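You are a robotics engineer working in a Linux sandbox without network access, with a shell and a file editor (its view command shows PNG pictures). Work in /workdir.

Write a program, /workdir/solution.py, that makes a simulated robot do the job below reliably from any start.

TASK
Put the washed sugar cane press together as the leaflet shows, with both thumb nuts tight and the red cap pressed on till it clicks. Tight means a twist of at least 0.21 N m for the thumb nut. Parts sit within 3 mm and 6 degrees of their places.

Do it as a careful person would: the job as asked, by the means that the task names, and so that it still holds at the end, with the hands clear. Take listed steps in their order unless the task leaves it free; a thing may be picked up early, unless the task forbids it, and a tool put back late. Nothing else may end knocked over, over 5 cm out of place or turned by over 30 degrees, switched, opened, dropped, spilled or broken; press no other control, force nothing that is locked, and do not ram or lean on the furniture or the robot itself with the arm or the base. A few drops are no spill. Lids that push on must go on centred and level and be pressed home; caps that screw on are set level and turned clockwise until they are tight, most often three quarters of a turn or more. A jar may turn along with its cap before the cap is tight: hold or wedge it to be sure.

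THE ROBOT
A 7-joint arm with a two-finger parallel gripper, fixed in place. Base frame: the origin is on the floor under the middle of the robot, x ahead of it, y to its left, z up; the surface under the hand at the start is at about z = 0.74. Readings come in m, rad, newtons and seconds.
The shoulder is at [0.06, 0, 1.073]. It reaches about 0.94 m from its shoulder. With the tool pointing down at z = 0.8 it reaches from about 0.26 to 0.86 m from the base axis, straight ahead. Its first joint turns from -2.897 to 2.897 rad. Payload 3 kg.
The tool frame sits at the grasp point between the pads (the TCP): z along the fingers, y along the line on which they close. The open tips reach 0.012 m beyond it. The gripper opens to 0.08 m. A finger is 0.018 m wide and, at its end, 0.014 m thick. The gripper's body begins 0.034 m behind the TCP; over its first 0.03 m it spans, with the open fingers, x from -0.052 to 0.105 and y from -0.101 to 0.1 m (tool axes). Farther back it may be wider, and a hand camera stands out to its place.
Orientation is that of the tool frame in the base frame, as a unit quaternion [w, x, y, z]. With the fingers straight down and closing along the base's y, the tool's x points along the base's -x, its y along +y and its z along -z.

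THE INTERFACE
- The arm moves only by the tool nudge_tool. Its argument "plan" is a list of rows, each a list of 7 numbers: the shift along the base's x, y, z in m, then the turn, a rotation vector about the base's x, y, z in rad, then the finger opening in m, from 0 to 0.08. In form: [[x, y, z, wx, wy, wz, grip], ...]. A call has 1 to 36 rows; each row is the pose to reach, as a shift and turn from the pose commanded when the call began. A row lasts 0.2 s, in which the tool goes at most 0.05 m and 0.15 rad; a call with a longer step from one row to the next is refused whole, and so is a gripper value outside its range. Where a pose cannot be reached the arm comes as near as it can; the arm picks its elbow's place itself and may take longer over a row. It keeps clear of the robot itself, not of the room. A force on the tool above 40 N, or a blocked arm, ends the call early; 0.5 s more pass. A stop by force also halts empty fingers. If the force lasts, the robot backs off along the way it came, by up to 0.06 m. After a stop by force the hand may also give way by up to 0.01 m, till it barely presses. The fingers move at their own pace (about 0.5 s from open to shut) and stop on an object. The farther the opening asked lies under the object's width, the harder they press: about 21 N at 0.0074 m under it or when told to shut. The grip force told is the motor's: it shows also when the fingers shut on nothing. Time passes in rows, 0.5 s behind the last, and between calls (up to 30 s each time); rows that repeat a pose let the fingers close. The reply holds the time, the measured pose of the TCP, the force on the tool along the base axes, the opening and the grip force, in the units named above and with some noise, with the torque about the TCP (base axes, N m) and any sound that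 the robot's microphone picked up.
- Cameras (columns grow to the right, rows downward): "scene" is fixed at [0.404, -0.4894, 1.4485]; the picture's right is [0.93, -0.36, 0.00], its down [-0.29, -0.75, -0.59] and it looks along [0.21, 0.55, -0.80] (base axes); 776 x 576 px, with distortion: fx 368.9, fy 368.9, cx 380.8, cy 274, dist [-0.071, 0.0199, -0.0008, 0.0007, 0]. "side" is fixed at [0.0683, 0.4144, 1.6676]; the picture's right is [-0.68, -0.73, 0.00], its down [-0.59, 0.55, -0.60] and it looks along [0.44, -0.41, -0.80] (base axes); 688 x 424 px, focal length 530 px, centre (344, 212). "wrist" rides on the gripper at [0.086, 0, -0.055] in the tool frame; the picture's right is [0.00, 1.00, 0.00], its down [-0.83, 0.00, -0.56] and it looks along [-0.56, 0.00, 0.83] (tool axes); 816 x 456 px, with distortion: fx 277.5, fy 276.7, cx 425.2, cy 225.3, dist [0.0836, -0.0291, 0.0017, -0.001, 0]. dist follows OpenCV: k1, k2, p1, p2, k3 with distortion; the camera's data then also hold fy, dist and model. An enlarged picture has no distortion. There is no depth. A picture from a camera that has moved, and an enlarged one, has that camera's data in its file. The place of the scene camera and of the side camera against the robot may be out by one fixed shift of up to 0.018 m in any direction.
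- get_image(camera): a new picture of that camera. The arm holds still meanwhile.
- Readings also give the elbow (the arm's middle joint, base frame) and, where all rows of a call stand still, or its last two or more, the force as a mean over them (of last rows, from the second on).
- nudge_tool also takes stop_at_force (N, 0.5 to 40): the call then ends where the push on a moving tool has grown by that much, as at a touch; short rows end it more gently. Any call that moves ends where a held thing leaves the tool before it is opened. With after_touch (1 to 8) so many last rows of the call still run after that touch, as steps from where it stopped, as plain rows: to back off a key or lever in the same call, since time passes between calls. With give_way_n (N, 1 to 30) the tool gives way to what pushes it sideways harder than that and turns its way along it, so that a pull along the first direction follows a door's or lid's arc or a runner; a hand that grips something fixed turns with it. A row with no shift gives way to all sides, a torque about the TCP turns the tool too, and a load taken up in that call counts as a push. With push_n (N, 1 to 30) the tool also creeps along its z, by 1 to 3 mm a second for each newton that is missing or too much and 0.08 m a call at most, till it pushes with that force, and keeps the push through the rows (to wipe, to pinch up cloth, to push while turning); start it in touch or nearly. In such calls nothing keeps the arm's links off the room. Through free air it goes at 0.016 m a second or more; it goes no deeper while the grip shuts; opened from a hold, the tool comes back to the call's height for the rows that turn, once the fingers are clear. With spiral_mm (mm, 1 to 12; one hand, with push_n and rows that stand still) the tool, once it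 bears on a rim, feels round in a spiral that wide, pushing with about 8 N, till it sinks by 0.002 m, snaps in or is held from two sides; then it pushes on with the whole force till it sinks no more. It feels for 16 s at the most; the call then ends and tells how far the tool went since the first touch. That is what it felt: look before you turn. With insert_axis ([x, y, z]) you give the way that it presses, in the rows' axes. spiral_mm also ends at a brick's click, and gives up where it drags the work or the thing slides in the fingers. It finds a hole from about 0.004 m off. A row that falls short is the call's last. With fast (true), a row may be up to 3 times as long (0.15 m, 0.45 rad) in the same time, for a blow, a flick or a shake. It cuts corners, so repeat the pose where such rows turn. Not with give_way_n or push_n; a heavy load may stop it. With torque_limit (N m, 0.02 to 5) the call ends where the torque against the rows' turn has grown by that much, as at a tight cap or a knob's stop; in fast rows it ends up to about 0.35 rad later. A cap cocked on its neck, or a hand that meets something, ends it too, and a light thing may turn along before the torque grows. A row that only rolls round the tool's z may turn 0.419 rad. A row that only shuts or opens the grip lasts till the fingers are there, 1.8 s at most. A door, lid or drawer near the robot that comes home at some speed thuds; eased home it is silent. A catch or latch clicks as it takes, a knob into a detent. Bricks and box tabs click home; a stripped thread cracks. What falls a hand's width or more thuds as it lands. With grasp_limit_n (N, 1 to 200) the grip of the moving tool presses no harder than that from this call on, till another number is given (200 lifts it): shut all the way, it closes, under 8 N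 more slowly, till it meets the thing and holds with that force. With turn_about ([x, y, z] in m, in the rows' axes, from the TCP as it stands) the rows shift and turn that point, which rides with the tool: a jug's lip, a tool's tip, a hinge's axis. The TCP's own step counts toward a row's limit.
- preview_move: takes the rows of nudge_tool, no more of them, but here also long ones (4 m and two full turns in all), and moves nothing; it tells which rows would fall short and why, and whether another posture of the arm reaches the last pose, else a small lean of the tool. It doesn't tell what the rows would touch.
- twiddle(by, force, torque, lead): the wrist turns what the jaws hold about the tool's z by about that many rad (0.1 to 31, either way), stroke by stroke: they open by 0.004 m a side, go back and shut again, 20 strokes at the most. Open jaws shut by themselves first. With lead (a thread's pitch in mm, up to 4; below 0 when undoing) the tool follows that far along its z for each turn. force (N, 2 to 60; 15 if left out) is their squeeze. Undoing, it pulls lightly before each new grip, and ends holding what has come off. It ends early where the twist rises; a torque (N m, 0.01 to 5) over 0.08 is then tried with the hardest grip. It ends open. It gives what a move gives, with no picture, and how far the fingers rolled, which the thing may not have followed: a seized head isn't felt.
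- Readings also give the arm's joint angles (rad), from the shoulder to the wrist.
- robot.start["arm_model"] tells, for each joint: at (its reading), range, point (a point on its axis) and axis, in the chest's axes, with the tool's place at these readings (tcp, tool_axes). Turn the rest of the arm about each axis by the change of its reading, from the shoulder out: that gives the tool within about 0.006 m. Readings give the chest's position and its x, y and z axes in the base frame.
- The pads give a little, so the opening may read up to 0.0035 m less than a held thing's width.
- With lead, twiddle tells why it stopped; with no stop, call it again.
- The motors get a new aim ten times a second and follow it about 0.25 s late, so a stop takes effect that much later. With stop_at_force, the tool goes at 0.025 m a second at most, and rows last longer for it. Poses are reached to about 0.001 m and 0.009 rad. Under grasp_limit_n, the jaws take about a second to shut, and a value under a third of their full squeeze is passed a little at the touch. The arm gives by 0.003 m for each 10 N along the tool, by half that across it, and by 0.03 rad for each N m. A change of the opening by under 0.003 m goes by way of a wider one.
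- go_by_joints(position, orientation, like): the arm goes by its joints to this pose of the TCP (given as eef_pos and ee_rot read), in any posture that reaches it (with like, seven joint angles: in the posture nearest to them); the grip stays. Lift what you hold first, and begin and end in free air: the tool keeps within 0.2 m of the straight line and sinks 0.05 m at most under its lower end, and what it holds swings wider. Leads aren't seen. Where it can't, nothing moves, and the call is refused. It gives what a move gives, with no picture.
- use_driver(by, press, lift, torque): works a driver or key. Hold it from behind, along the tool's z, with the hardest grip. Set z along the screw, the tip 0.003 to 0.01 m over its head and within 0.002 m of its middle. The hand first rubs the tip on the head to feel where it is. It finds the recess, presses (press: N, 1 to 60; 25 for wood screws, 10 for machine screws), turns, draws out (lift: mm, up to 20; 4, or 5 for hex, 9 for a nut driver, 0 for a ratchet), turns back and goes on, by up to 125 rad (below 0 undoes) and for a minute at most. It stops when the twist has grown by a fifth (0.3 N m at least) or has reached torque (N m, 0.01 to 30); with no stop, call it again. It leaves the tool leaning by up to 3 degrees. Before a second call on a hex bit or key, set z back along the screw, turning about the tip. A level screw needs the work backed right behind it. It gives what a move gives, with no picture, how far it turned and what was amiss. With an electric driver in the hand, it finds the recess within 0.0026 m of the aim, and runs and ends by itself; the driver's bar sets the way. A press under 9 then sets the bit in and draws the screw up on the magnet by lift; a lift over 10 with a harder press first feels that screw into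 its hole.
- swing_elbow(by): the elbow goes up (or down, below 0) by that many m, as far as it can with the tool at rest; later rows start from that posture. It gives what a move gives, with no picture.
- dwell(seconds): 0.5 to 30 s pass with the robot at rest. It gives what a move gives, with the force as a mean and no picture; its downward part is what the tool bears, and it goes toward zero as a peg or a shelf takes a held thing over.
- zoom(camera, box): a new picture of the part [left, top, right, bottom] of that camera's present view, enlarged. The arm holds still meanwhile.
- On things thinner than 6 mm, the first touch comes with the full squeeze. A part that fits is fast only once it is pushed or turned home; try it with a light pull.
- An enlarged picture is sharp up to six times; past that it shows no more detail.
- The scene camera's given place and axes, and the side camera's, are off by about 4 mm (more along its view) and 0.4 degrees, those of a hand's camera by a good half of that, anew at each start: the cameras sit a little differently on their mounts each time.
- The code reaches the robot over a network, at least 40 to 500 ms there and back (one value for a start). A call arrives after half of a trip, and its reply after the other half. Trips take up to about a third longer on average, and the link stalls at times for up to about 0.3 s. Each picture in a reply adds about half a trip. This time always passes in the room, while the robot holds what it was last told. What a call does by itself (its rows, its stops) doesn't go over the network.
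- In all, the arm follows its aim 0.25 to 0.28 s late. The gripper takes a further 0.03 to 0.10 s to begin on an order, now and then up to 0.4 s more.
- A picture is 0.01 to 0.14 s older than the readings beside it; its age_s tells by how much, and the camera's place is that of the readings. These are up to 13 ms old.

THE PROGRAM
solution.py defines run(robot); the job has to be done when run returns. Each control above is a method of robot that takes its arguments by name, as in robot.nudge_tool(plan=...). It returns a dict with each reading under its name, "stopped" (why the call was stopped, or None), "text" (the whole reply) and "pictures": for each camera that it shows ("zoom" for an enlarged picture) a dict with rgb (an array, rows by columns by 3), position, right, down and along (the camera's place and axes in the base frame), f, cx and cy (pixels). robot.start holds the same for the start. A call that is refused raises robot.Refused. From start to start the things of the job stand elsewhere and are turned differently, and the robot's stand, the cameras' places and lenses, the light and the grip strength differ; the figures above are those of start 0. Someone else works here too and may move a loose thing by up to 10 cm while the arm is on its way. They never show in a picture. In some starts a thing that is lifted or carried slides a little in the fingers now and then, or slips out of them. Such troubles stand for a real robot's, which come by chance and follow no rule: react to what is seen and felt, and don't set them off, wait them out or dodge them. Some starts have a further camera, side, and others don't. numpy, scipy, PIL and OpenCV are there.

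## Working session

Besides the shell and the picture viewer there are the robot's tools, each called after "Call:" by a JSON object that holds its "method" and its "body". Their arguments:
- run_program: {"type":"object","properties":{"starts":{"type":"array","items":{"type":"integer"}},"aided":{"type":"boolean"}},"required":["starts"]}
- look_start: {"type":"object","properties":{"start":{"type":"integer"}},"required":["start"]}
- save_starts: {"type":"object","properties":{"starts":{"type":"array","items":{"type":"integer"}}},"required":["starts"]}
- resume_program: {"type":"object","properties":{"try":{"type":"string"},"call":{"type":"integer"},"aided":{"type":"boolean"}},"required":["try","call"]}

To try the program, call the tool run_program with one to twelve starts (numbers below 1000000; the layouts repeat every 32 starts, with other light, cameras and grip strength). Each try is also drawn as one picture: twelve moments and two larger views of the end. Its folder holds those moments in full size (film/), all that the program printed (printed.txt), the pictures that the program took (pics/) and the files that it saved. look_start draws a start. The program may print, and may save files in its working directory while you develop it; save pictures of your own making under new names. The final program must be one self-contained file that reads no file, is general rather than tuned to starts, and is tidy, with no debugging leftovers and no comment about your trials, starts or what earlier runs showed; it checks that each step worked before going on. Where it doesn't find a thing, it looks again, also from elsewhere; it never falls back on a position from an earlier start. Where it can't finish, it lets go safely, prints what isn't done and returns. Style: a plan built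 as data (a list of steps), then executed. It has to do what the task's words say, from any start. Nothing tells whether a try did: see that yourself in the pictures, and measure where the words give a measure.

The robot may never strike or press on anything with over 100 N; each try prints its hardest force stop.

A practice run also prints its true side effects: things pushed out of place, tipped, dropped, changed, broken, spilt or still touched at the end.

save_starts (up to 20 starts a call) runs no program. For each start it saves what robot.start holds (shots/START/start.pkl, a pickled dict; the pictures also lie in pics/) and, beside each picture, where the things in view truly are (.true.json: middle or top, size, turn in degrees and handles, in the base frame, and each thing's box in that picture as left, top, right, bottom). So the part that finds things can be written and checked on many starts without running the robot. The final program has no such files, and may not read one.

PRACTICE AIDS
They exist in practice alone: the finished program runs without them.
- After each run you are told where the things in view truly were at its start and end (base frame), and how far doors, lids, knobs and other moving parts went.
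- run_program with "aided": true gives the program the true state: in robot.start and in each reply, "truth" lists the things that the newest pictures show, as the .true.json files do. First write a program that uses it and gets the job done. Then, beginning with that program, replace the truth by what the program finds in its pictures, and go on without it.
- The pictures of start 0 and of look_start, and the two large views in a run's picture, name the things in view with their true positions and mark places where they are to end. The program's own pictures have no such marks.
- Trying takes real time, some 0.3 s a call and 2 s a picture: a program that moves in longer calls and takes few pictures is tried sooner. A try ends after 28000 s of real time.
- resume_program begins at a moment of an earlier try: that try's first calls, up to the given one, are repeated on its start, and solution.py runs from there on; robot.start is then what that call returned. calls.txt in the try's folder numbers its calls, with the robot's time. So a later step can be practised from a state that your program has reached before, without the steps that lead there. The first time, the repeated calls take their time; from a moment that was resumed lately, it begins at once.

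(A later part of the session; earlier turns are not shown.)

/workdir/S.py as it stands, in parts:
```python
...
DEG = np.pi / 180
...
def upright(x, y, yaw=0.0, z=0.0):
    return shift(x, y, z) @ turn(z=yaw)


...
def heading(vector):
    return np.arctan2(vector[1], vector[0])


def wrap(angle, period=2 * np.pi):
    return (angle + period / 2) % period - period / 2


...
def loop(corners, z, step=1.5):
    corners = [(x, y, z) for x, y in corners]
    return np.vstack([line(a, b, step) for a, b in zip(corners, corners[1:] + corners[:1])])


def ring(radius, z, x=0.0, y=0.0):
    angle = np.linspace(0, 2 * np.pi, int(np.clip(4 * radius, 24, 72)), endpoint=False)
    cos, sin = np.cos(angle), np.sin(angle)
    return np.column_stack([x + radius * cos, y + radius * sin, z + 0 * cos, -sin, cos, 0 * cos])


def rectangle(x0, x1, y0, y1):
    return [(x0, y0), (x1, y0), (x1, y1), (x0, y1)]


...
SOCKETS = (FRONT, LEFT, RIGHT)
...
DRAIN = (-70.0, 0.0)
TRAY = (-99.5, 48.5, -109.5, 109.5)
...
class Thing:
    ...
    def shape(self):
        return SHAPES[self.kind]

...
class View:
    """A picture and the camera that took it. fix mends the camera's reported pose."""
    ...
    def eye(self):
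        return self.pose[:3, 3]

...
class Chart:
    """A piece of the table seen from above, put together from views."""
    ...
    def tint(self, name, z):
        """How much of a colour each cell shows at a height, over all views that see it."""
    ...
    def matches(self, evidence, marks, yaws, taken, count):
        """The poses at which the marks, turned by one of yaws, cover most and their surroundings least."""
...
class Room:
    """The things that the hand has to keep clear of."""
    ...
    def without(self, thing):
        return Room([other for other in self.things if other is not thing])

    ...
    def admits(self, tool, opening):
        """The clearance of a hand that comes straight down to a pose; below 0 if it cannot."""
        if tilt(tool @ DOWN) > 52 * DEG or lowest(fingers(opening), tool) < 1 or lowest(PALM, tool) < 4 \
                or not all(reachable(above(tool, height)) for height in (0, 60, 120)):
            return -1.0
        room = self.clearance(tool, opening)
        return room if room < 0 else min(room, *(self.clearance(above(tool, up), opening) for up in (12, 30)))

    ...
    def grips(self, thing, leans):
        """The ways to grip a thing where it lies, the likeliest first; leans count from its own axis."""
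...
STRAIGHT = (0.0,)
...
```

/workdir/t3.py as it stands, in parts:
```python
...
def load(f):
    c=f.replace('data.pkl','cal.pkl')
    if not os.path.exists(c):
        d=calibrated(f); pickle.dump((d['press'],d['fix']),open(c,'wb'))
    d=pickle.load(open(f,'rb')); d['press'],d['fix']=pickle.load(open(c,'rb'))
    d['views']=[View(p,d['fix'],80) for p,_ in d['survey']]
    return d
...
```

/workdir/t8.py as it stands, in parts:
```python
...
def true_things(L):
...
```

```bash
cd /workdir && cat src/p2_vision.py src/p3_detect.py src/dev.py build.py
```

```text
# ---------------------------------------------------------------- pictures and fitting

def look_up(image, pixels):
    grid = np.atleast_2d(pixels[..., 0]).astype(np.float32), np.atleast_2d(pixels[..., 1]).astype(np.float32)
    return cv2.remap(image, *grid, cv2.INTER_LINEAR).reshape(pixels.shape[:-1] + image.shape[2:])


class View:
    """A picture and the camera that took it. fix mends the camera's reported pose."""

    def __init__(self, picture, fix=np.eye(4), opening=None):
        self.rgb = np.asarray(picture["rgb"])
        axes = np.column_stack([picture["right"], picture["down"], picture["along"]])
        self.reported = pose(1000 * np.array(picture["position"]) - TABLE,
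                             Rotation.from_matrix(axes).as_matrix())
        self.pose = self.reported @ fix
        self.focal = np.array([picture["f"], picture.get("fy", picture["f"])], float)
        self.centre = np.array([picture["cx"], picture["cy"]]) - 0.5
        self.lens = np.array(picture.get("dist", np.zeros(5)), float)
        self.size = np.array(self.rgb.shape[1::-1])
        self.grains = {}
        self.clear = np.ones(self.rgb.shape[:2], np.float32)
        for solid in fingers(opening) if opening is not None else ():
            corners = self.project(carry(self.reported @ inv(MOUNT), surface(solid)))
            cv2.fillConvexPoly(self.clear, cv2.convexHull(corners.astype(np.int32)), 0)

    @property
    def eye(self):
        return self.pose[:3, 3]

    def project(self, points):
        seen = (points - self.eye) @ self.pose[:3, :3]
        flat = seen[..., :2] / np.maximum(seen[..., 2:], 1e-3)
        if self.lens.any():
            k1, k2, p1, p2, k3 = self.lens
            x, y = flat[..., 0], flat[..., 1]
            r2 = np.minimum(x * x + y * y, 3.2)
            gain = 1 + r2 * (k1 + r2 * (k2 + r2 * k3))
            flat = np.stack([x * gain + 2 * p1 * x * y + p2 * (r2 + 2 * x * x),
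                             y * gain + p1 * (r2 + 2 * y * y) + 2 * p2 * x * y], axis=-1)
        return np.clip(self.centre + self.focal * flat, -9999, 9999)

    def shows(self, points):
        return look_up(self.clear, self.project(points)) > 0.99

    def scale(self, point):
        """Pixels to the mm at a point."""
        return self.focal[0] / max((point - self.eye) @ self.pose[:3, 2], 20)

    def across(self, place, edges):
        """Where edge points of a thing at that place (or places) show, and the normals there."""
        pixels = self.project(carry(place, edges[:, :3]))
        along = unit(self.project(carry(place, edges[:, :3] + 0.1 * edges[:, 3:])) - pixels)
        return pixels, along[..., ::-1] * (1, -1)

    def slopes(self, blur):
        image = cv2.GaussianBlur(22 * np.sqrt(self.rgb.astype(np.float32) + 10), (0, 0), blur)
        return cv2.Sobel(image, -1, 1, 0) / 8, cv2.Sobel(image, -1, 0, 1) / 8

    @cached_property
    def sharp_slopes(self):
        return self.slopes(0.9)

    def grain(self, blur):
        """The direction of the edges, as the cosine and sine of its double, fading where they are faint."""
        if blur not in self.grains:
            gx, gy = self.slopes(blur)
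            xx, xy, yy = ((a * b).sum(axis=2) for a, b in ((gx, gx), (gx, gy), (gy, gy)))
            self.grains[blur] = np.dstack([xx - yy, 2 * xy]) / (xx + yy + 25 / blur ** 1.4)[..., None]
        return self.grains[blur]

    def nearest_edges(self, pixels, normals, reach):
        """How far along its normal each point has an edge of the picture, and if it has one."""
        offsets = np.arange(-np.ceil(2 * reach) - 1, np.ceil(2 * reach) + 2) / 2
        grid = (pixels[:, None] + offsets[:, None] * normals[:, None]).astype(np.float32)
        gx, gy = (cv2.remap(slope, grid, None, cv2.INTER_CUBIC) for slope in self.sharp_slopes)
        nx, ny = normals[:, 0, None, None], normals[:, 1, None, None]
        steep, askew = norm(gx * nx + gy * ny, axis=2), norm(gx * ny - gy * nx, axis=2)
        mid = steep[:, 1:-1]
        peak = (mid >= steep[:, :-2]) & (mid > steep[:, 2:]) & (mid > 2.2) & (mid > 1.5 * askew[:, 1:-1])
        worth = peak * np.minimum(mid, 25) ** 0.5 * np.exp(-(offsets[1:-1] / reach) ** 2)
        best, rows = worth.argmax(axis=1), np.arange(len(pixels))
        before, at, after = (steep[rows, best + k] for k in range(3))
        fine = np.clip(0.25 * (before - after) / np.minimum(before - 2 * at + after, -1e-6), -0.5, 0.5)
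        return offsets[best + 1] + fine, worth.max(axis=1) > 0


def sighted(shape, place, view, screens=()):
    """The edges of a thing that a view shows. screens are (pose, solids) that may hide them."""
    edges = shape.outline((inv(place) @ view.pose)[:3, 3])
    points = carry(place, edges[:, :3])
    clear = view.shows(points)
    for frame, solids in screens:
        back = inv(frame)
        clear &= ~hidden(carry(back, points), (back @ view.pose)[:3, 3], solids, 0.2)
    return edges[clear]


def rank(shape, places, views, step, screens=()):
    """How well the views' edges agree with a thing at each of places that lie step apart."""
    marks = np.zeros(len(places))
    attitudes, group = np.unique(places[:, :3, :3].round(4), axis=0, return_inverse=True)
    for index, attitude in enumerate(attitudes):
        members = np.flatnonzero(group.ravel() == index)
        middle, weight = pose(places[members, :3, 3].mean(axis=0), attitude), 1e-6
        for view in views:
            edges = sighted(shape, middle, view, screens)
            if len(edges) >= 10:
                scale = view.scale(middle[:3, 3])
                nx, ny = view.across(middle, edges)[1].T
                grain = view.grain(1.5 ** round(np.log(max(1, 0.45 * step * scale)) / np.log(1.5)))
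                found = look_up(grain, view.project(carry(places[members], edges[:, :3])))
                marks[members] += scale * (found[..., 0] @ (nx * nx - ny * ny) + found[..., 1] @ (2 * nx * ny))
                weight += scale * len(edges)
        marks[members] /= weight
    return marks


def refine(shape, start, views, slack, reaches, pivot=None, screens=(), mount_slack=(0,) * 6):
    """Fit a thing's edges to the views' edges.

    slack says how far it may shift along and turn about the axes of pivot; mount_slack does the
    same for the camera on its mount. Gives the pose, the share of edges found and the mount's change.
    """
    pivot = start if pivot is None else pivot
    rest = inv(pivot) @ start
    slack = np.array([*slack, *mount_slack], float)
    free = np.flatnonzero(slack)
    state, support = np.zeros(12), 0.0

    def placed(values, view):
        return view.pose @ inv(twist(values[6:])) @ inv(view.pose) @ pivot @ twist(values[:6]) @ rest

    for reach in reaches:
        slopes, misses, hits = [], [], []
        for view in views:
            place = placed(state, view)
            edges = sighted(shape, place, view, screens)
            if len(edges) < 10:
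                continue
            scale = view.scale(carry(place, edges[:, :3]).mean(axis=0))
            pixels, normals = view.across(place, edges)
            miss, hit = view.nearest_edges(pixels, normals, max(1.0, reach * scale))
            moved = np.array([placed(state + 1e-3 * slack * (np.arange(12) == i), view) for i in free])
            change = ((view.project(carry(moved, edges[:, :3])) - pixels) * normals).sum(axis=2).T
            slopes.append(1e3 * change[hit] / scale)
            misses.append(miss[hit] / scale)
            hits.append(hit)
        if sum(map(len, misses)) < 8:
            return start, 0.0, np.eye(4)
        slopes, misses = np.vstack(slopes), np.concatenate(misses)
        support = np.concatenate(hits).mean()
        trust = 40 * len(hits) / len(misses) / 0.2 ** 2
        step = np.zeros(len(free))
        for _ in range(6):
            weights = trust / (1 + ((misses - slopes @ step) / (0.35 * reach)) ** 2)
            step = np.linalg.solve(slopes.T @ (slopes * weights[:, None]) + np.eye(len(free)),
                                   slopes.T @ (weights * misses) - state[free] / slack[free])
        state[free] += step * slack[free]
    return pivot @ twist(state[:6]) @ rest, support, twist(state[6:])


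def grid_of(start, pivot, xs=(0,), ys=(0,), zs=(0,), turns=(np.eye(4),)):
    """The start pose turned about the pivot by each of turns and shifted along the pivot's axes."""
    moves = np.array(np.meshgrid(xs, ys, zs)).reshape(3, -1).T @ pivot[:3, :3].T
    places = np.repeat([pivot @ each @ inv(pivot) @ start for each in turns], len(moves), axis=0)
    places[:, :3, 3] += np.tile(moves, (len(turns), 1))
    return places


def span(reach, step):
    return np.arange(-round(reach / step), round(reach / step) + 1) * step


def best_fit(shape, places, views, step, slack, pivot=None, screens=(), tries=3):
    """Refine the likeliest few of the places; gives the best pose and its share of edges found."""
    marks = rank(shape, places, views, step, screens)
    probes = np.vstack(shape.edges)[::7, :3]
    reaches = (1.3 * step, step, 0.7 * step, 0.5, 0.4, 0.35)
    fits = []
    for _ in range(tries):
        start = places[marks.argmax()]
        about = start if pivot is None else start @ pivot
        fits.append(refine(shape, start, views, slack, reaches, about, screens)[:2])
        marks[norm(carry(places - start, probes), axis=2).max(axis=1) < 1.8 * step] = -1
    return max(fits, key=lambda fit: fit[1])


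# ---------------------------------------------------------------- finding things

CELL = 3.0
BENCH = (-276, 400, -585, 585)    # the part of the table that is searched, in the press's frame
FAMILIES = (("carton",), ("leaflet",), ("holder",), ("plate",), ("crank",), ("gear",), ("cap",),
            ("bushing", "nut"), ("strainer",), ("short roller", "long roller"))


class Chart:
    """A piece of the table seen from above, put together from views."""

    def __init__(self, frame, bounds, views):
        self.frame, self.views = frame, views
        x, y = np.meshgrid(np.arange(*bounds[:2], CELL), np.arange(*bounds[2:], CELL))
        self.cells = np.dstack([x, y, 0 * x])
        self.tints = [self.classify(view) for view in views]

    def points(self, z):
        return carry(self.frame, self.cells + (0, 0, z))

    def classify(self, view):
        """Masks of a view's colours, judged against the table's colour."""
        image = np.log(cv2.GaussianBlur(view.rgb.astype(np.float32), (0, 0), 0.7) + 8)
        green = (image[..., 1] - image[..., 0] > 0.11) & (image[..., 1] - image[..., 2] > 0.03)
        ground = self.points(0)[::6, :2 * self.cells.shape[1] // 3:6]
        seen = look_up(image, view.project(ground))[view.shows(ground)]
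        r, g, b = cv2.split(image - np.median(seen, axis=0).astype(np.float32) if len(seen) else image)
        red = r - g > 0.6
        gold = (g - b > 0.2) & ~green
        plain = ~(red | gold | green)
        busy = norm(np.concatenate(view.slopes(1.0), axis=2), axis=2) > 7
        steel = plain & ((2 * g - b - r < -0.065) | busy)
        return {"green": green, "red": red, "gold": gold, "dark": plain & (g < -0.6), "steel": steel}

    def tint(self, name, z):
        """How much of a colour each cell shows at a height, over all views that see it."""
        total, weight, points = 0.0, 1e-3, self.points(z)
        for view, masks in zip(self.views, self.tints):
            pixels = view.project(points)
            sharpness = (400 / norm(points - view.eye, axis=2)) ** 2
            total = total + sharpness * look_up(masks[name] * view.clear, pixels)
            weight = weight + sharpness * look_up(view.clear, pixels)
        return (total / weight).astype(np.float32)

    def matches(self, evidence, marks, yaws, taken, count):
        """The poses at which the marks, turned by one of yaws, cover most and their surroundings least."""
        half = int(norm(marks[:, :2], axis=1).max() / CELL) + 5
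        fits = []
        for yaw in yaws:
            inner = np.zeros((2 * half + 1,) * 2, np.float32)
            inner[tuple(np.round(carry(turn(z=yaw), marks)[:, 1::-1] / CELL + half).astype(int).T)] = 1
            inner = cv2.morphologyEx(inner, cv2.MORPH_CLOSE, np.ones((3, 3) if half < 40 else (7, 7)))
            outer = cv2.dilate(inner, np.ones((3, 3)), iterations=3) - inner
            fits.append(cv2.filter2D(evidence, -1, inner / inner.sum() - 0.8 * outer / outer.sum(),
                                     borderType=cv2.BORDER_REPLICATE))
        best, which = np.max(fits, axis=0) * ~taken, np.argmax(fits, axis=0)
        found = []
        while len(found) < count and best.max() > 0.15:
            cell = np.unravel_index(best.argmax(), best.shape)
            found.append((best[cell], self.frame @ upright(*self.cells[cell][:2], yaws[which[cell]])))
            best[norm(self.cells - self.cells[cell], axis=2) < max(22, half)] = 0
        return found

    def offers(self, kinds, known, count):
        """For each likely spot, a (mark, thing) of each of these kinds that look alike."""
        shape, offers = SHAPES[kinds[0]], []
        for rest in shape.rests:
            cloud, level = carry(rest, shape.cloud), carry(rest, np.array([[0, 0, shape.level]]))[0, 2]
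            cloud = cloud[abs(cloud[:, 2] - level) < 45]
            size = norm(cloud[:, :2], axis=1).max()
            step, notch = max(2.0, size / 40), max(5 / size, 3 * DEG)
            period = shape.period if abs(rest[2, 2]) > 0.99 else 2 * np.pi
            yaws = span(min(period / 2, shape.swing), notch) if period > 1 else [0.0]
            turns = [turn(z=yaw + flip) for yaw in span(min(period / 2, 4 * notch), notch)
                     for flip in ((0, np.pi) if np.ptp(yaws) > 4 else (0,))]
            taken = np.any([(thing.distance(self.points(level)) < 8) | (thing.distance(self.points(3)) < 6)
                            for thing in known], axis=0)
            for colour, start in self.matches(self.tint(shape.tint, level), cloud, yaws, taken,
                                              count + (2 if size > 90 else 10)):
                places = grid_of(start @ rest, start, span(5 * step, step), span(size / 6 + 3 * step, step), turns=turns)
                offers.append([])
                for kind in kinds:
                    place = places[rank(SHAPES[kind], places, self.views, step).argmax()]
                    place = refine(SHAPES[kind], place, self.views, (3, 3, 0, 0, 0, 0.05 * (period > 0)),
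                                   (3, 2.5, 2, 2), place @ inv(rest))[0]
                    mark = rank(SHAPES[kind], place[None], self.views, 1.0)[0] + 0.3 * colour
                    offers[-1].append((mark, Thing(kind, place)))
        return offers

    def search(self, wanted, known):
        """Finds up to so many things of each kind, clear of those that are known."""
        found = []
        for family in FAMILIES:
            kinds = [kind for kind in family if wanted.get(kind)]
            count, chosen = sum(wanted[kind] for kind in kinds), []
            offers = self.offers(kinds, known + found, count) if kinds else []
            for offer in sorted(offers, key=lambda offer: -max(mark for mark, _ in offer)):
                mark, thing = max(offer, key=lambda each: each[0])
                others = known + found + [each[0][1] for each in chosen]
                free = all((other.distance(thing.cloud) < 1).mean() < 0.12 for other in others)
                trace_offer(offer, free)  #D
                if free and mark > 0.33 and len(chosen) < count:
                    chosen.append(offer)
            chosen.sort(key=lambda offer: offer[-1][0] - offer[0][0])
            found += [offer[0 if rank_ < wanted[kinds[0]] else -1][1] for rank_, offer in enumerate(chosen)]
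        return found
import os, pickle, time, traceback
_LOG=None; _T0=time.time(); _STATE={'calls':0,'pics':0}
def log(*a):
    global _LOG
    if _LOG is None: _LOG=open('log.txt','w')
    print(*[np.round(x,2).tolist() if isinstance(x,(np.ndarray,float,np.floating)) else x for x in a],file=_LOG,flush=True)
def ps(m):
    return '(%.1f %.1f %.1f yaw %.1f tilt %.1f)'%(*m[:3,3],np.degrees(heading(m[:3,0])),np.degrees(tilt(m)))
def ts(m):
    l,r=posture(m); return '(%.1f %.1f %.1f roll %.1f lean %.1f,%.1f)'%(*m[:3,3],np.degrees(r),*np.degrees(l[:2]))
def trace_call(arm,control,args):
    _STATE['calls']+=1; r=arm.reply
    known=('t:','eef_pos','ee_rot','ft_','grip_width','grasp_force','joint','elbow','chest')
    extra=[l for l in r['text'].splitlines() if not l.startswith(known)]
    a={k:(len(v) if k=='plan' else v) for k,v in args.items()}
    log('   #%d t%.1f %s'%(_STATE['calls'],r['t'],control[:5]),str(a).replace("'",""),ts(arm.tool),'w%.1f'%arm.gap,'F',r['ft_force'],'Tz',r['ft_torque'][2],r['stopped'] or '',' | '.join(extra))
def trace_picture(arm,picture):
    _STATE['calls']+=1; _STATE['pics']+=1
def keep(name,obj):
    pickle.dump(obj,open(name+'.pkl','wb'))
OFFERS=[]
def trace_offer(offer,free):
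    OFFERS.append((offer,free))
import sys,glob,re
mode=sys.argv[1]; extra=sys.argv[2:]
src=''.join(open(f).read() for f in sorted(glob.glob('src/p*.py')))
if mode=='final':
    src=''.join(l for l in src.splitlines(True) if not l.rstrip().endswith('#D'))
else:
    src+='\n\n'+open('src/dev.py').read()+''.join('\n'+open(f).read() for f in extra)
open('S.py' if mode=='lib' else 'solution.py','w').write(src)
```

```bash
cd /workdir && cat t8.py t3.py t6.py t2.py d1.py e1.py t1.py; ps aux | grep python | head; nproc; env | grep -i -E "thread|omp"
```

```text
from t3 import *
import sys,S
from lay import layout
ALL={'leaflet':1,'carton':1,'holder':1,'plate':1,'crank':1,'gear':3,'cap':1,'bushing':3,'nut':2,'short roller':2,'long roller':1,'strainer':1}
KIND.update({'roller holder':'holder','paper cup carton':'carton'})
def true_things(L):
    out=[]
    for t in L:
        k,T=true_pose(t)
        if k=='leaflet': T=T@turn(z=np.pi/2)@shift(-96.5)@SHAPES[k].rests[0]
        elif k in('holder','carton'): T=T@turn(z=np.pi/2)
        elif t['tilt']>20: T=T@turn(z=-np.pi/2)@shift(-SHAPES[k].height/2,0,22.3)@turn(y=np.pi/2)
        out.append(Thing(k,T))
    return out
def mid(t): c=t.cloud; return (c.max(0)+c.min(0))/2
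if __name__=='__main__':
  for s in map(int,sys.argv[1:]):
    d=load(glob.glob(f'runs/*_start{s}/data.pkl')[0]); t=time.time(); OFFERS.clear()
    F=Chart(d['press'],BENCH,d['views']).search(ALL,[Thing('press',d['press'],True)]); t=time.time()-t
    pickle.dump([(f.kind,f.place) for f in F],open(f'tmp/found{s}.pkl','wb'))
    o=[];good=[]
    for T in true_things(d['truth']):
        c=[(norm((mid(f)-mid(T))[:2]),f) for f in F if f.kind==T.kind]
        if not c: o.append('MISSING '+T.kind); continue
        e,f=min(c,key=lambda x:x[0]); of=[o_ for o_,_ in OFFERS if any(x is f for _,x in o_)][0]; good.append(of); m=[x[0] for x in of if x[1] is f][0]
        dy=np.degrees(wrap(heading(f.place[:3,1])-heading(T.place[:3,1]),f.shape.period or (2*np.pi if tilt(T.place)>1 else 1e-9)))
        if e>3.5 or (m<0.6 and f.kind!='gear') or abs(dy)>4: o.append('%s e%.1f y%.0f m%s'%(T.kind,e,dy,[round(float(x[0]),2) for x in of]))
    junk=sorted([(round(float(max(x[0] for x in of)),2),of[0][1].kind) for of,fr in OFFERS if fr and not any(of is g for g in good) and of[0][1].kind not in('carton','leaflet')])[-2:]
    print(s,'t%.0f'%t,'; '.join(o),'| junk',junk)
from t2 import *
import os
def load(f):
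    c=f.replace('data.pkl','cal.pkl')
    if not os.path.exists(c):
        d=calibrated(f); pickle.dump((d['press'],d['fix']),open(c,'wb'))
    d=pickle.load(open(f,'rb')); d['press'],d['fix']=pickle.load(open(c,'rb'))
    d['views']=[View(p,d['fix'],80) for p,_ in d['survey']]
    return d
if __name__=='__main__':
    out=[]
    for f in ['runs/009_start0/data.pkl','runs/009_start11/data.pkl','runs/009_start12/data.pkl']:
        d=load(f)
        t=[t for t in d['truth'] if t['tilt']>20][0]; c=1000*np.array(t['centre'])-TABLE
        t2=[t for t in d['truth'] if t['tilt']<20 and 'roller' in t['name'] and 'holder' not in t['name']]
        for c in [c]+[1000*np.array(t2[0]['centre'])-TABLE]:
            row=[]
            for v in d['views']:
                p=v.project(c)
                if v.shows(p,15): row.append(cv2.resize(cv2.getRectSubPix(v.rgb,(130,130),tuple(p.astype(float))),(260,260),interpolation=cv2.INTER_CUBIC))
            row=(row+[np.zeros((260,260,3),np.uint8)]*6)[:6]; out.append(np.hstack(row))
    cv2.imwrite('tmp/a.png',np.vstack(out)[...,::-1])
from t1 import *
P=SHAPES['press']
def calib2(d,verbose=False):
    views=[View(p) for p in d['cal']]; press=d['press']; fits=[]
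    for v in views:
        g=grid_of(press,press,span(34,2),span(34,2),turns=[turn(z=a) for a in span(6*DEG,3*DEG)])
        fits.append(best_fit(P,g,[v],2,(8,8,8,0.01,0.01,0.05)))
    if verbose: print([(f[:3,3].round().tolist(),round(s,2)) for f,s in fits])
    rows=np.vstack([np.hstack([np.eye(3),-v.pose[:3,:3]]) for v in views]+[[0,0,2,0,0,0]])
    x=np.linalg.lstsq(rows,np.concatenate([f[:3,3] for f,_ in fits]+[[0]]),rcond=None)[0]
    press=upright(*x[:2],heading(sum(f[:3,0] for f,_ in fits)),x[2]); fix=shift(*x[3:])
    for v in views: v.pose=v.reported@fix
    p,s,f2=refine(P,press,views,(5,5,1.5,0.003,0.003,0.05),(1.5,1,0.7,0.5,0.5,0.4,0.35),mount_slack=(4,4,4,0.006,0.006,0.006))
    if verbose: print('   ',ps(p),round(s,2),x[3:].round(1),(fix@f2)[:3,3].round(1),(1000*Rotation.from_matrix(f2[:3,:3]).as_rotvec()).round(0))
    return p,fix@f2
if __name__=='__main__':
  for f in sorted(glob.glob('runs/*/data.pkl')):
    d=pickle.load(open(f,'rb')); print(f[9:-9],end=' ')
    pickle.dump(calib2(d,True),open(f.replace('data','cal'),'wb'))
from t1 import *
from sheet import sheet
KIND={'juice strainer':'strainer','bronze bushing':'bushing','top plate':'plate','thumb nut':'nut','crank cap':'cap'}
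def true_pose(t):
    k=KIND.get(t['name'],t['name']); c=1000*np.array(t['centre'])-TABLE; yaw=np.radians(t['yaw'])
    if k=='plate': yaw+=np.pi/2
    if k=='crank': c[:2]-=47*np.array([np.cos(yaw),np.sin(yaw)])
    return k,upright(c[0],c[1],yaw)
def calibrated(f):
    d=pickle.load(open(f,'rb'))
    views,fits,mean=calib(d)
    p,s,fix=refine(SHAPES['press'],mean,views,(5,5,3,0.003,0.003,0.05),(3.5,3,2.5,2,1.5,1,0.7,0.5,0.4,0.35),mount_slack=(3,3,3,0.006,0.006,0.006))
    d['press']=p; d['fix']=fix; return d
if __name__=='__main__':
  ims=[]
  for f in sorted(glob.glob('runs/*/data.pkl')):
    d=calibrated(f); print(f)
    if f.endswith('1/data.pkl') and 0: print(d['truth'][0])
    for t,p in d['hover']:
        k,T=true_pose(t)
        if k not in SHAPES or t['tilt']>20: continue
        v=View(p,d['fix']); sh=SHAPES[k]; t0=time.time()
        st=upright(T[0,3]+3,T[1,3]-4,heading(T[:3,0])+0.05,d['press'][2,3])
        turns=[turn(z=a) for a in (span(min(sh.period/2,8*DEG) if sh.period>1 else sh.period/2,2.5*DEG) if sh.period else [0])]
        g=grid_of(st,st,span(10,1.2),span(10,1.2),turns=turns)
        fit,s=best_fit(sh,g,[v],1.2,(3,3,0,0,0,0.1*bool(sh.period)))
        e=(fit-T)[:2,3]
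        print('  %-13s err %5.2f %5.2f yaw %6.1f sup %.2f t %.2f'%(k,*e,np.degrees(wrap(heading(fit[:3,0])-heading(T[:3,0]),sh.period or 1e-9)),s,time.time()-t0),v.rgb.shape[:2],end='')
        items=[(sh,fit,(0,0,255))]
        if 'roller' in k:
            sh2=SHAPES[k.split()[0]+' shaft']
            g=grid_of(fit,fit,span(1,0.5),span(1,.5),turns=[turn(z=a) for a in span(30*DEG,3*DEG)])
            f2,s2=best_fit(sh2,g,[v],0.5,(1,1,0,0,0,0.1))
            print(' hex %.1f sup %.2f'%(np.degrees(wrap(heading(f2[:3,0])-heading(T[:3,0]),60*DEG)),s2),(f2-fit)[:2,3].round(2),end='')
            items.append((sh2,f2,(0,255,0)))
        print()
        n='tmp/h%02d.png'%len(ims); draw(v,items,n); ims.append(n)
import numpy as np, cv2, pickle, json, glob, time
from sheet import sheet
from fitlib import Rz
def project(p,P):
    q=(P-p['position'])@np.array([p['right'],p['down'],p['along']]).T
    z=np.maximum(q[...,2],1e-3);x=q[...,0]/z;y=q[...,1]/z
    bad=(x*x+y*y>3.5)
    if 'dist' in p:
        k1,k2,p1,p2,k3=p['dist'];r2=x*x+y*y;s=1+r2*(k1+r2*(k2+r2*k3))
        x,y=x*s+2*p1*x*y+p2*(r2+2*x*x),y*s+p1*(r2+2*y*y)+2*p2*x*y
    uv=np.stack([p['cx']-.5+p['f']*x,p['cy']-.5+p.get('fy',p['f'])*y],-1); uv[bad]=-99
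    return uv
S=0.003
X,Y=np.meshgrid(np.arange(-0.1,1.0,S),np.arange(-0.7,0.95,S))
def tmpl(yaw):
    g=np.arange(-45,46)*S;x,y=np.meshgrid(g,g);c,s=np.cos(yaw),np.sin(yaw);u=c*x+s*y;v=-s*x+c*y
    d=np.maximum(abs(u+0.0255)-0.074,abs(v)-0.1095)
    rim=(d<0.001)&(d>-0.006)
    r=np.min([np.hypot(u-a,v-b) for a,b in[(-.0161,0),(.0163,.036),(.0163,-.036)]],0)
    ring=(r<0.017); floor=(d<-0.012)&(r>0.025)
    return (0.6*rim/rim.sum()+0.4*ring/ring.sum()-floor/floor.sum()).astype(np.float32)
out={}
for s in range(16):
    st=pickle.load(open(f'shots/{s}/start.pkl','rb'))
    res=[]
    for k,p in st['pictures'].items():
        c=p['rgb'].astype(np.float32)+8
        g=((c[...,1]>1.12*c[...,0])&(c[...,1]>1.03*c[...,2])).astype(np.float32)
        uv=project(p,np.stack([X,Y,X*0+0.79],-1)).astype(np.float32)
        m=cv2.remap(g,uv[...,0],uv[...,1],cv2.INTER_LINEAR)
        best=max(((lambda r:(r[1],r[3],a))(cv2.minMaxLoc(cv2.filter2D(m,-1,tmpl(a)))) for a in np.radians(np.arange(0,360,6))))
        res.append((round(best[0],2),k,round(X[0,best[1][0]],3),round(Y[best[1][1],0],3),round(np.degrees(best[2]))))
    b=max(res); out[s]=b
    T={}
    for f in glob.glob(f'shots/{s}/pics/*.true.json'):
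        for t in json.load(open(f))['things']: T[(t['name'],tuple(t['centre']))]=t
    P=np.array([k[1] for k in T])-[b[2],b[3],0]; Q=P@Rz(np.radians(b[4]))
    w=st['pictures']['wrist']
    print(s,[tuple(map(lambda a:a if isinstance(a,str) else float(a),r)) for r in res],'r %.2f az %.0f'%(np.hypot(b[2]-.06,b[3]),np.degrees(np.arctan2(b[3],b[2]-.06))),Q.min(0)[:2].round(2),Q.max(0)[:2].round(2),(w['position']-st['eef_pos']).round(4),w['along'][[0,1]],w['right'][[0,2]])
pickle.dump(out,open('tmp/bases.pkl','wb'))
def viewpoint(target,facing,slant,distance,raise_by=8*DEG):
    ray=turn(z=facing)@turn(y=-slant)@DOWN
    cam=pose(np.array(target)-distance*ray[:3,2])@turn(z=facing)@turn(y=-(slant+raise_by-34.2*DEG))@DOWN@pose(axes=MOUNT[:3,:3])
    return cam@inv(MOUNT)
def run(robot):
    arm=Arm(robot); data=dict(start={k:v for k,v in robot.start.items()},survey=[],cal=[],hover=[])
    B=BASES[min(BASES,key=lambda k:norm(np.array(k)-robot.start['pictures']['scene']['position'][:2])*0+norm(np.array(k)-robot.start['eef_pos'][:2]))]
    press=upright(1000*B[0],1000*B[1],np.radians(B[2]))
    truth={}
    def note(r):
        for t in r.get('truth',[]): truth[(t['name'],tuple(t['centre']))]=t
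    note(robot.start)
    def go(T):
        z=max(arm.tool[2,3],T[2,3],190)
        a=arm.aim.copy();a[2,3]=z;b=T.copy();b[2,3]=z
        return arm.follow([a]+between(a,b)+[T,T])
    for x,y in [(-130,-390),(-130,-130),(-130,130),(-130,390),(80,390),(80,130),(80,-130),(80,-390)]:
        for sl in (10,18,26,34,42,50):
            T=viewpoint(carry(press,np.array([[x,y,0.]]))[0],np.radians(B[2]),sl*DEG,400)
            if reachable(T): break
        log('survey',y,sl,stretch(T)); go(T)
        r=robot.get_image(camera='wrist'); note(r); data['survey'].append((r['pictures']['wrist'],r['truth']))
    mid=carry(press,np.array([[-25,0,55.]]))[0]
    for roll,sl,d in ((-80,25,300),(10,20,330),(100,25,240),(185,15,260)):
        T=viewpoint(mid,azimuth(press)+roll*DEG,sl*DEG,d)
        log('cal',roll,reachable(T),stretch(T),T[2,3]); go(T)
        v=arm.zoom(carry(press,ring(75,55,-25)[:,:3]),15); data['cal'].append(v)
    for k,t in list(truth.items()):
        if t['name'] in('leaflet','roller holder') : continue
        c=1000*np.array(t['centre'])-TABLE
        if np.random.rand()>0.6 and 'roller' not in t['name'] and t['name'] not in ('crank','top plate','juice strainer'): continue
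        for lean,roll in [(0,np.random.choice([-60,0,60,120])),(20,180),(40,180),(-20,0)]:
            T=shift(c[0],c[1],190+c[2]*0.5); T=T@turn(z=azimuth(T))@turn(y=-lean*DEG)@turn(z=roll*DEG)@DOWN
            if reachable(T): break
        go(T)
        h=max(t['size'][:2])*500 if t['tilt']<20 else 65
        v=arm.zoom(np.vstack([ring(h,0,c[0],c[1])[:,:3],[[c[0],c[1],2*c[2]]]]),12); data['hover'].append((t,v))
    def pic(v): return dict(rgb=v.rgb,position=(v.reported[:3,3]+TABLE)/1000,right=v.reported[:3,0],down=v.reported[:3,1],along=v.reported[:3,2],f=v.focal[0],cx=v.centre[0]+.5,cy=v.centre[1]+.5)
    data['cal']=[pic(v) for v in data['cal']]; data['hover']=[(t,pic(v)) for t,v in data['hover']]; data['truth']=list(truth.values()); data['press']=press
    keep('data',data)
BASES={(0.3107, -0.2605): (0.602, -0.016, 0), (0.4843, -0.0355): (0.479, 0.377, 45), (0.3979, 0.101): (0.518, 0.233, 0), (0.2744, 0.4001): (0.554, 0.374, 45), (0.3679, 0.3163): (0.557, 0.32, 45), (0.3014, -0.4017): (0.71, -0.085, 0), (0.5268, -0.127): (0.599, 0.146, 0), (0.1866, 0.3359): (0.341, 0.521, 45), (0.2969, -0.4279): (0.662, -0.136, 0), (0.5019, -0.1447): (0.704, -0.022, 0), (0.4624, 0.1302): (0.482, 0.317, 45), (0.395, 0.1119): (0.422, 0.368, 45), (0.4462, -0.0503): (0.488, 0.386, 45), (0.3747, 0.1512): (0.557, -0.019, 0), (0.4555, -0.0891): (0.509, 0.5, 45), (0.3985, -0.2982): (0.608, -0.07, 0)}
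from S import *
import glob
def draw(view,items,name=None,scale=1):
    im=cv2.cvtColor(view.rgb,cv2.COLOR_RGB2BGR)
    if scale!=1: im=cv2.resize(im,None,fx=scale,fy=scale,interpolation=cv2.INTER_CUBIC)
    for shape,place,col in items:
        e=sighted(shape,place,view)
        for p in (view.project(carry(place,e[:,:3]))+.5)*scale-.5:
            cv2.circle(im,(int(p[0]*16),int(p[1]*16)),12,col,-1,cv2.LINE_AA,4)
    if name: cv2.imwrite(name,im)
    return im
def calib(d,verbose=False):
    views=[View(p) for p in d['cal']]; P=SHAPES['press']; press=d['press']; fits=[]
    for v in views:
        t=time.time()
        g=grid_of(press,press,span(24,2),span(24,2),turns=[turn(z=a) for a in span(6*DEG,2*DEG)])
        f,s=best_fit(P,g,[v],2,(5,5,5,0.01,0.01,0.05))
        fits.append(f)
        if verbose: print(ps(f),round(s,2),round(time.time()-t,2))
    mean=upright(*np.mean([f[:2,3] for f in fits],0),heading(sum(f[:3,0] for f in fits)))
    return views,fits,mean
if __name__=='__main__':
  for f in sorted(glob.glob('runs/*/data.pkl')):
    d=pickle.load(open(f,'rb')); print(f)
    views,fits,mean=calib(d,True)
    p,s,fix=refine(SHAPES['press'],mean,views,(5,5,3,0.003,0.003,0.05),(3.5,3,2.5,2,1.5,1,0.7,0.5,0.4,0.35),mount_slack=(3,3,3,0.006,0.006,0.006))
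    print(' joint',ps(p),round(s,3),fix[:3,3].round(2),(1000*Rotation.from_matrix(fix[:3,:3]).as_rotvec()).round(1))
agent     2649  0.0  0.0   4320  2636 ?        S    04:16   0:00 grep python
2
```

View /workdir/start0/pics/000_scene.png

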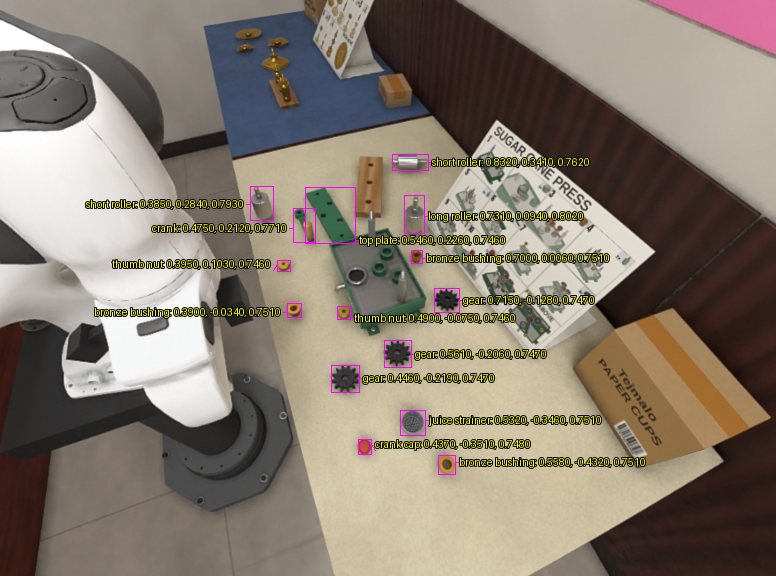

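```bash
cd /workdir && python3 build.py lib && cat > tmp/prof.py <<'E'
import sys; sys.path.insert(0,'.')
from t10 import *
import cProfile,signal
d=load(glob.glob('runs/*_start0/data.pkl')[0]); press=d['press']
things=[Thing('press',press,True)]+true_things(d['truth'])
room=Room(things); print(len(room.cloud),len(room.tall),{t.kind:len(t.cloud) for t in things},flush=True)
th=[t for t in things if t.kind=='strainer'][0]
t=time.time(); g=room.grips(th,STRAIGHT); print(len(g),time.time()-t,flush=True)
seats=[press@upright(*DRAIN,a,42) for a in np.arange(0,360,10)*DEG]
o=room.without(th)
t=time.time(); print([round(o.admits(s@g[0].tool,50),1) for s in seats],time.time()-t,flush=True)
E
timeout 100 python3 tmp/prof.py
```

```text
18336 2734 {'press': 4778, 'strainer': 548, 'bushing': 296, 'short roller': 998, 'long roller': 1056, 'plate': 614, 'gear': 548, 'crank': 794, 'nut': 184, 'cap': 170, 'holder': 752, 'leaflet': 1320, 'carton': 3408}
62 0.5345861911773682
[np.float64(-1.1), np.float64(-1.7), np.float64(0.5), np.float64(-4.8), np.float64(-7.6), np.float64(-0.6), np.float64(0.2), np.float64(-1.8), np.float64(3.3), np.float64(3.3), np.float64(3.3), np.float64(-1.8), -1.0, -1.0, -1.0, -1.0, np.float64(0.5), np.float64(-1.7), np.float64(-1.1), np.float64(-1.7), np.float64(0.5), np.float64(1.7), np.float64(-0.8), np.float64(1.4), np.float64(0.2), np.float64(-1.8), np.float64(3.3), np.float64(3.3), np.float64(3.3), np.float64(-1.8), np.float64(0.2), np.float64(1.4), np.float64(-0.8), np.float64(1.7), np.float64(0.5), np.float64(-1.7)] 0.2914292812347412
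```

```bash
cd /workdir && cat > tmp/pf.py <<'E'
import sys; sys.path.insert(0,'.')
from S import *
B=pickle.load(open('tmp/bases.pkl','rb'))
marks=np.vstack([loop(rectangle(TRAY[0]+2,TRAY[1]-2,TRAY[2]+2,TRAY[3]-2),50),loop(rectangle(TRAY[0]+4,TRAY[1]-4,TRAY[2]+4,TRAY[3]-4),50),*(ring(r,50,*at) for at in SOCKETS for r in (3,6,9,12,15))])[:,:3]
for s in range(16):
    st=pickle.load(open(f'shots/{s}/start.pkl','rb')); o=[]; t=time.time()
    for k,p in st['pictures'].items():
        c=Chart(np.eye(4),(0,950,-600,900),[View(p)])
        m=c.matches(c.tint('green',50),marks,np.arange(0,360,5)*DEG,np.zeros(c.cells.shape[:2],bool),2)
        o.append((k,[(round(float(a),2),round(norm(b[:2,3]-1000*np.array(B[s][2:4]))),round(np.degrees(wrap(heading(b[:3,0])-B[s][4]*DEG)))) for a,b in m]))
    print(s,o,round(time.time()-t))
E
timeout 500 python3 tmp/pf.py; tail -5 runs/010_start2/log.txt; ls runs/010_start2
```

```text
0 [('scene', [(0.57, 9, 0), (0.36, 210, -175)]), ('wrist', [(0.47, 11, 0), (0.38, 259, 5)]), ('side', [(0.61, 2, 0), (0.39, 261, 5)])] 2
1 [('scene', [(0.39, 381, -178), (0.36, 355, 2)]), ('wrist', [(0.53, 4, -3), (0.3, 57, 177)]), ('side', [(0.5, 16, -3), (0.38, 330, -178)])] 2
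2 [('scene', [(0.56, 1, 0), (0.39, 53, -180)]), ('wrist', [(0.7, 8, 0), (0.36, 167, -175)]), ('side', [(0.52, 1, 0), (0.36, 148, 50)])] 2
3 [('scene', [(0.41, 224, 177), (0.37, 276, -178)]), ('wrist', [(0.63, 11, -3), (0.39, 234, 177)]), ('side', [(0.55, 4, -3), (0.4, 228, -178)])] 2
4 [('scene', [(0.48, 9, -3), (0.39, 232, 172)]), ('wrist', [(0.56, 7, -3), (0.37, 229, 177)]), ('side', [(0.51, 2, -3), (0.38, 224, 172)])] 2
5 [('scene', [(0.54, 6, 0), (0.36, 156, -180)]), ('wrist', [(0.36, 141, 175), (0.34, 234, 175)]), ('side', [(0.57, 7, 0), (0.36, 236, 175)])] 2
6 [('scene', [(0.56, 10, 0), (0.36, 375, -25)]), ('wrist', [(0.66, 29, 0), (0.35, 93, 0)]), ('side', [(0.54, 2, 0), (0.37, 337, 155)])] 2
7 [('scene', [(0.38, 13, 3), (0.37, 205, -177)]), ('wrist', [(0.66, 4, 3), (0.44, 225, -177)]), ('side', [(0.55, 15, 3), (0.43, 203, -177)])] 2
8 [('scene', [(0.55, 2, 0), (0.35, 341, -170)]), ('wrist', [(0.37, 288, -165), (0.35, 132, -130)]), ('side', [(0.47, 17, 0), (0.36, 410, -165)])] 2
9 [('scene', [(0.47, 18, 0), (0.35, 327, 175)]), ('wrist', [(0.65, 2, 0), (0.36, 320, 175)]), ('side', [(0.51, 16, 0), (0.36, 367, -5)])] 2
10 [('scene', [(0.33, 405, -12), (0.33, 326, 168)]), ('wrist', [(0.56, 2, 3), (0.24, 52, -177)]), ('side', [(0.41, 19, 3), (0.37, 369, 168)])] 2
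11 [('scene', [(0.5, 9, 3), (0.38, 128, -167)]), ('wrist', [(0.57, 17, 3), (0.42, 64, 13)]), ('side', [(0.48, 3, 3), (0.38, 91, 13)])] 2
12 [('scene', [(0.51, 4, 3), (0.39, 408, 23)]), ('wrist', [(0.61, 9, 3), (0.28, 44, -177)]), ('side', [(0.52, 7, 3), (0.35, 405, -152)])] 2
13 [('scene', [(0.57, 17, 0), (0.39, 214, -175)]), ('wrist', [(0.65, 1, 0), (0.37, 237, -175)]), ('side', [(0.6, 14, 0), (0.37, 207, -175)])] 2
14 [('scene', [(0.49, 6, 3), (0.38, 383, 3)]), ('wrist', [(0.31, 156, 43), (0.21, 121, 143)]), ('side', [(0.55, 1, 3), (0.39, 324, -177)])] 2
15 [('scene', [(0.49, 14, 0), (0.36, 313, -170)]), ('wrist', [(0.64, 2, 0), (0.38, 217, -175)]), ('side', [(0.59, 12, 0), (0.37, 315, -170)])] 2
   #34 t79.0 nudge {plan: 11} (523.6 82.9 193.4 roll 60.2 lean 0.2,0.1) w80.2 F [0.4, 0.4, 0.3] Tz 0.03  
   #36 t82.4 nudge {plan: 13} (429.6 30.1 193.4 roll 0.0 lean 0.1,0.2) w80.2 F [0.2, 0.3, 0.2] Tz -0.02  
   #38 t85.4 nudge {plan: 11} (730.1 -117.0 194.2 roll 0.0 lean -0.2,0.1) w80.2 F [0.4, 0.6, 0.4] Tz 0.0  mean force: [0.48, -0.49, 0.19]
   #40 t91.5 nudge {plan: 27} (832.6 -212.0 233.5 roll 167.1 lean -0.1,-18.5) w80.2 F [-0.5, -0.6, -0.6] Tz -0.02  
   #41 t93.0 nudge {plan: 4} (840.6 -220.3 232.6 roll 180.0 lean 0.0,-20.2) w80.2 F [-0.1, -0.9, 0.0] Tz 0.0  mean force: [-0.22, 0.21, 0.3]
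cal.pkl
calls.txt
data.pkl
film
film.png
log.txt
pics
printed.txt
solution.py
```

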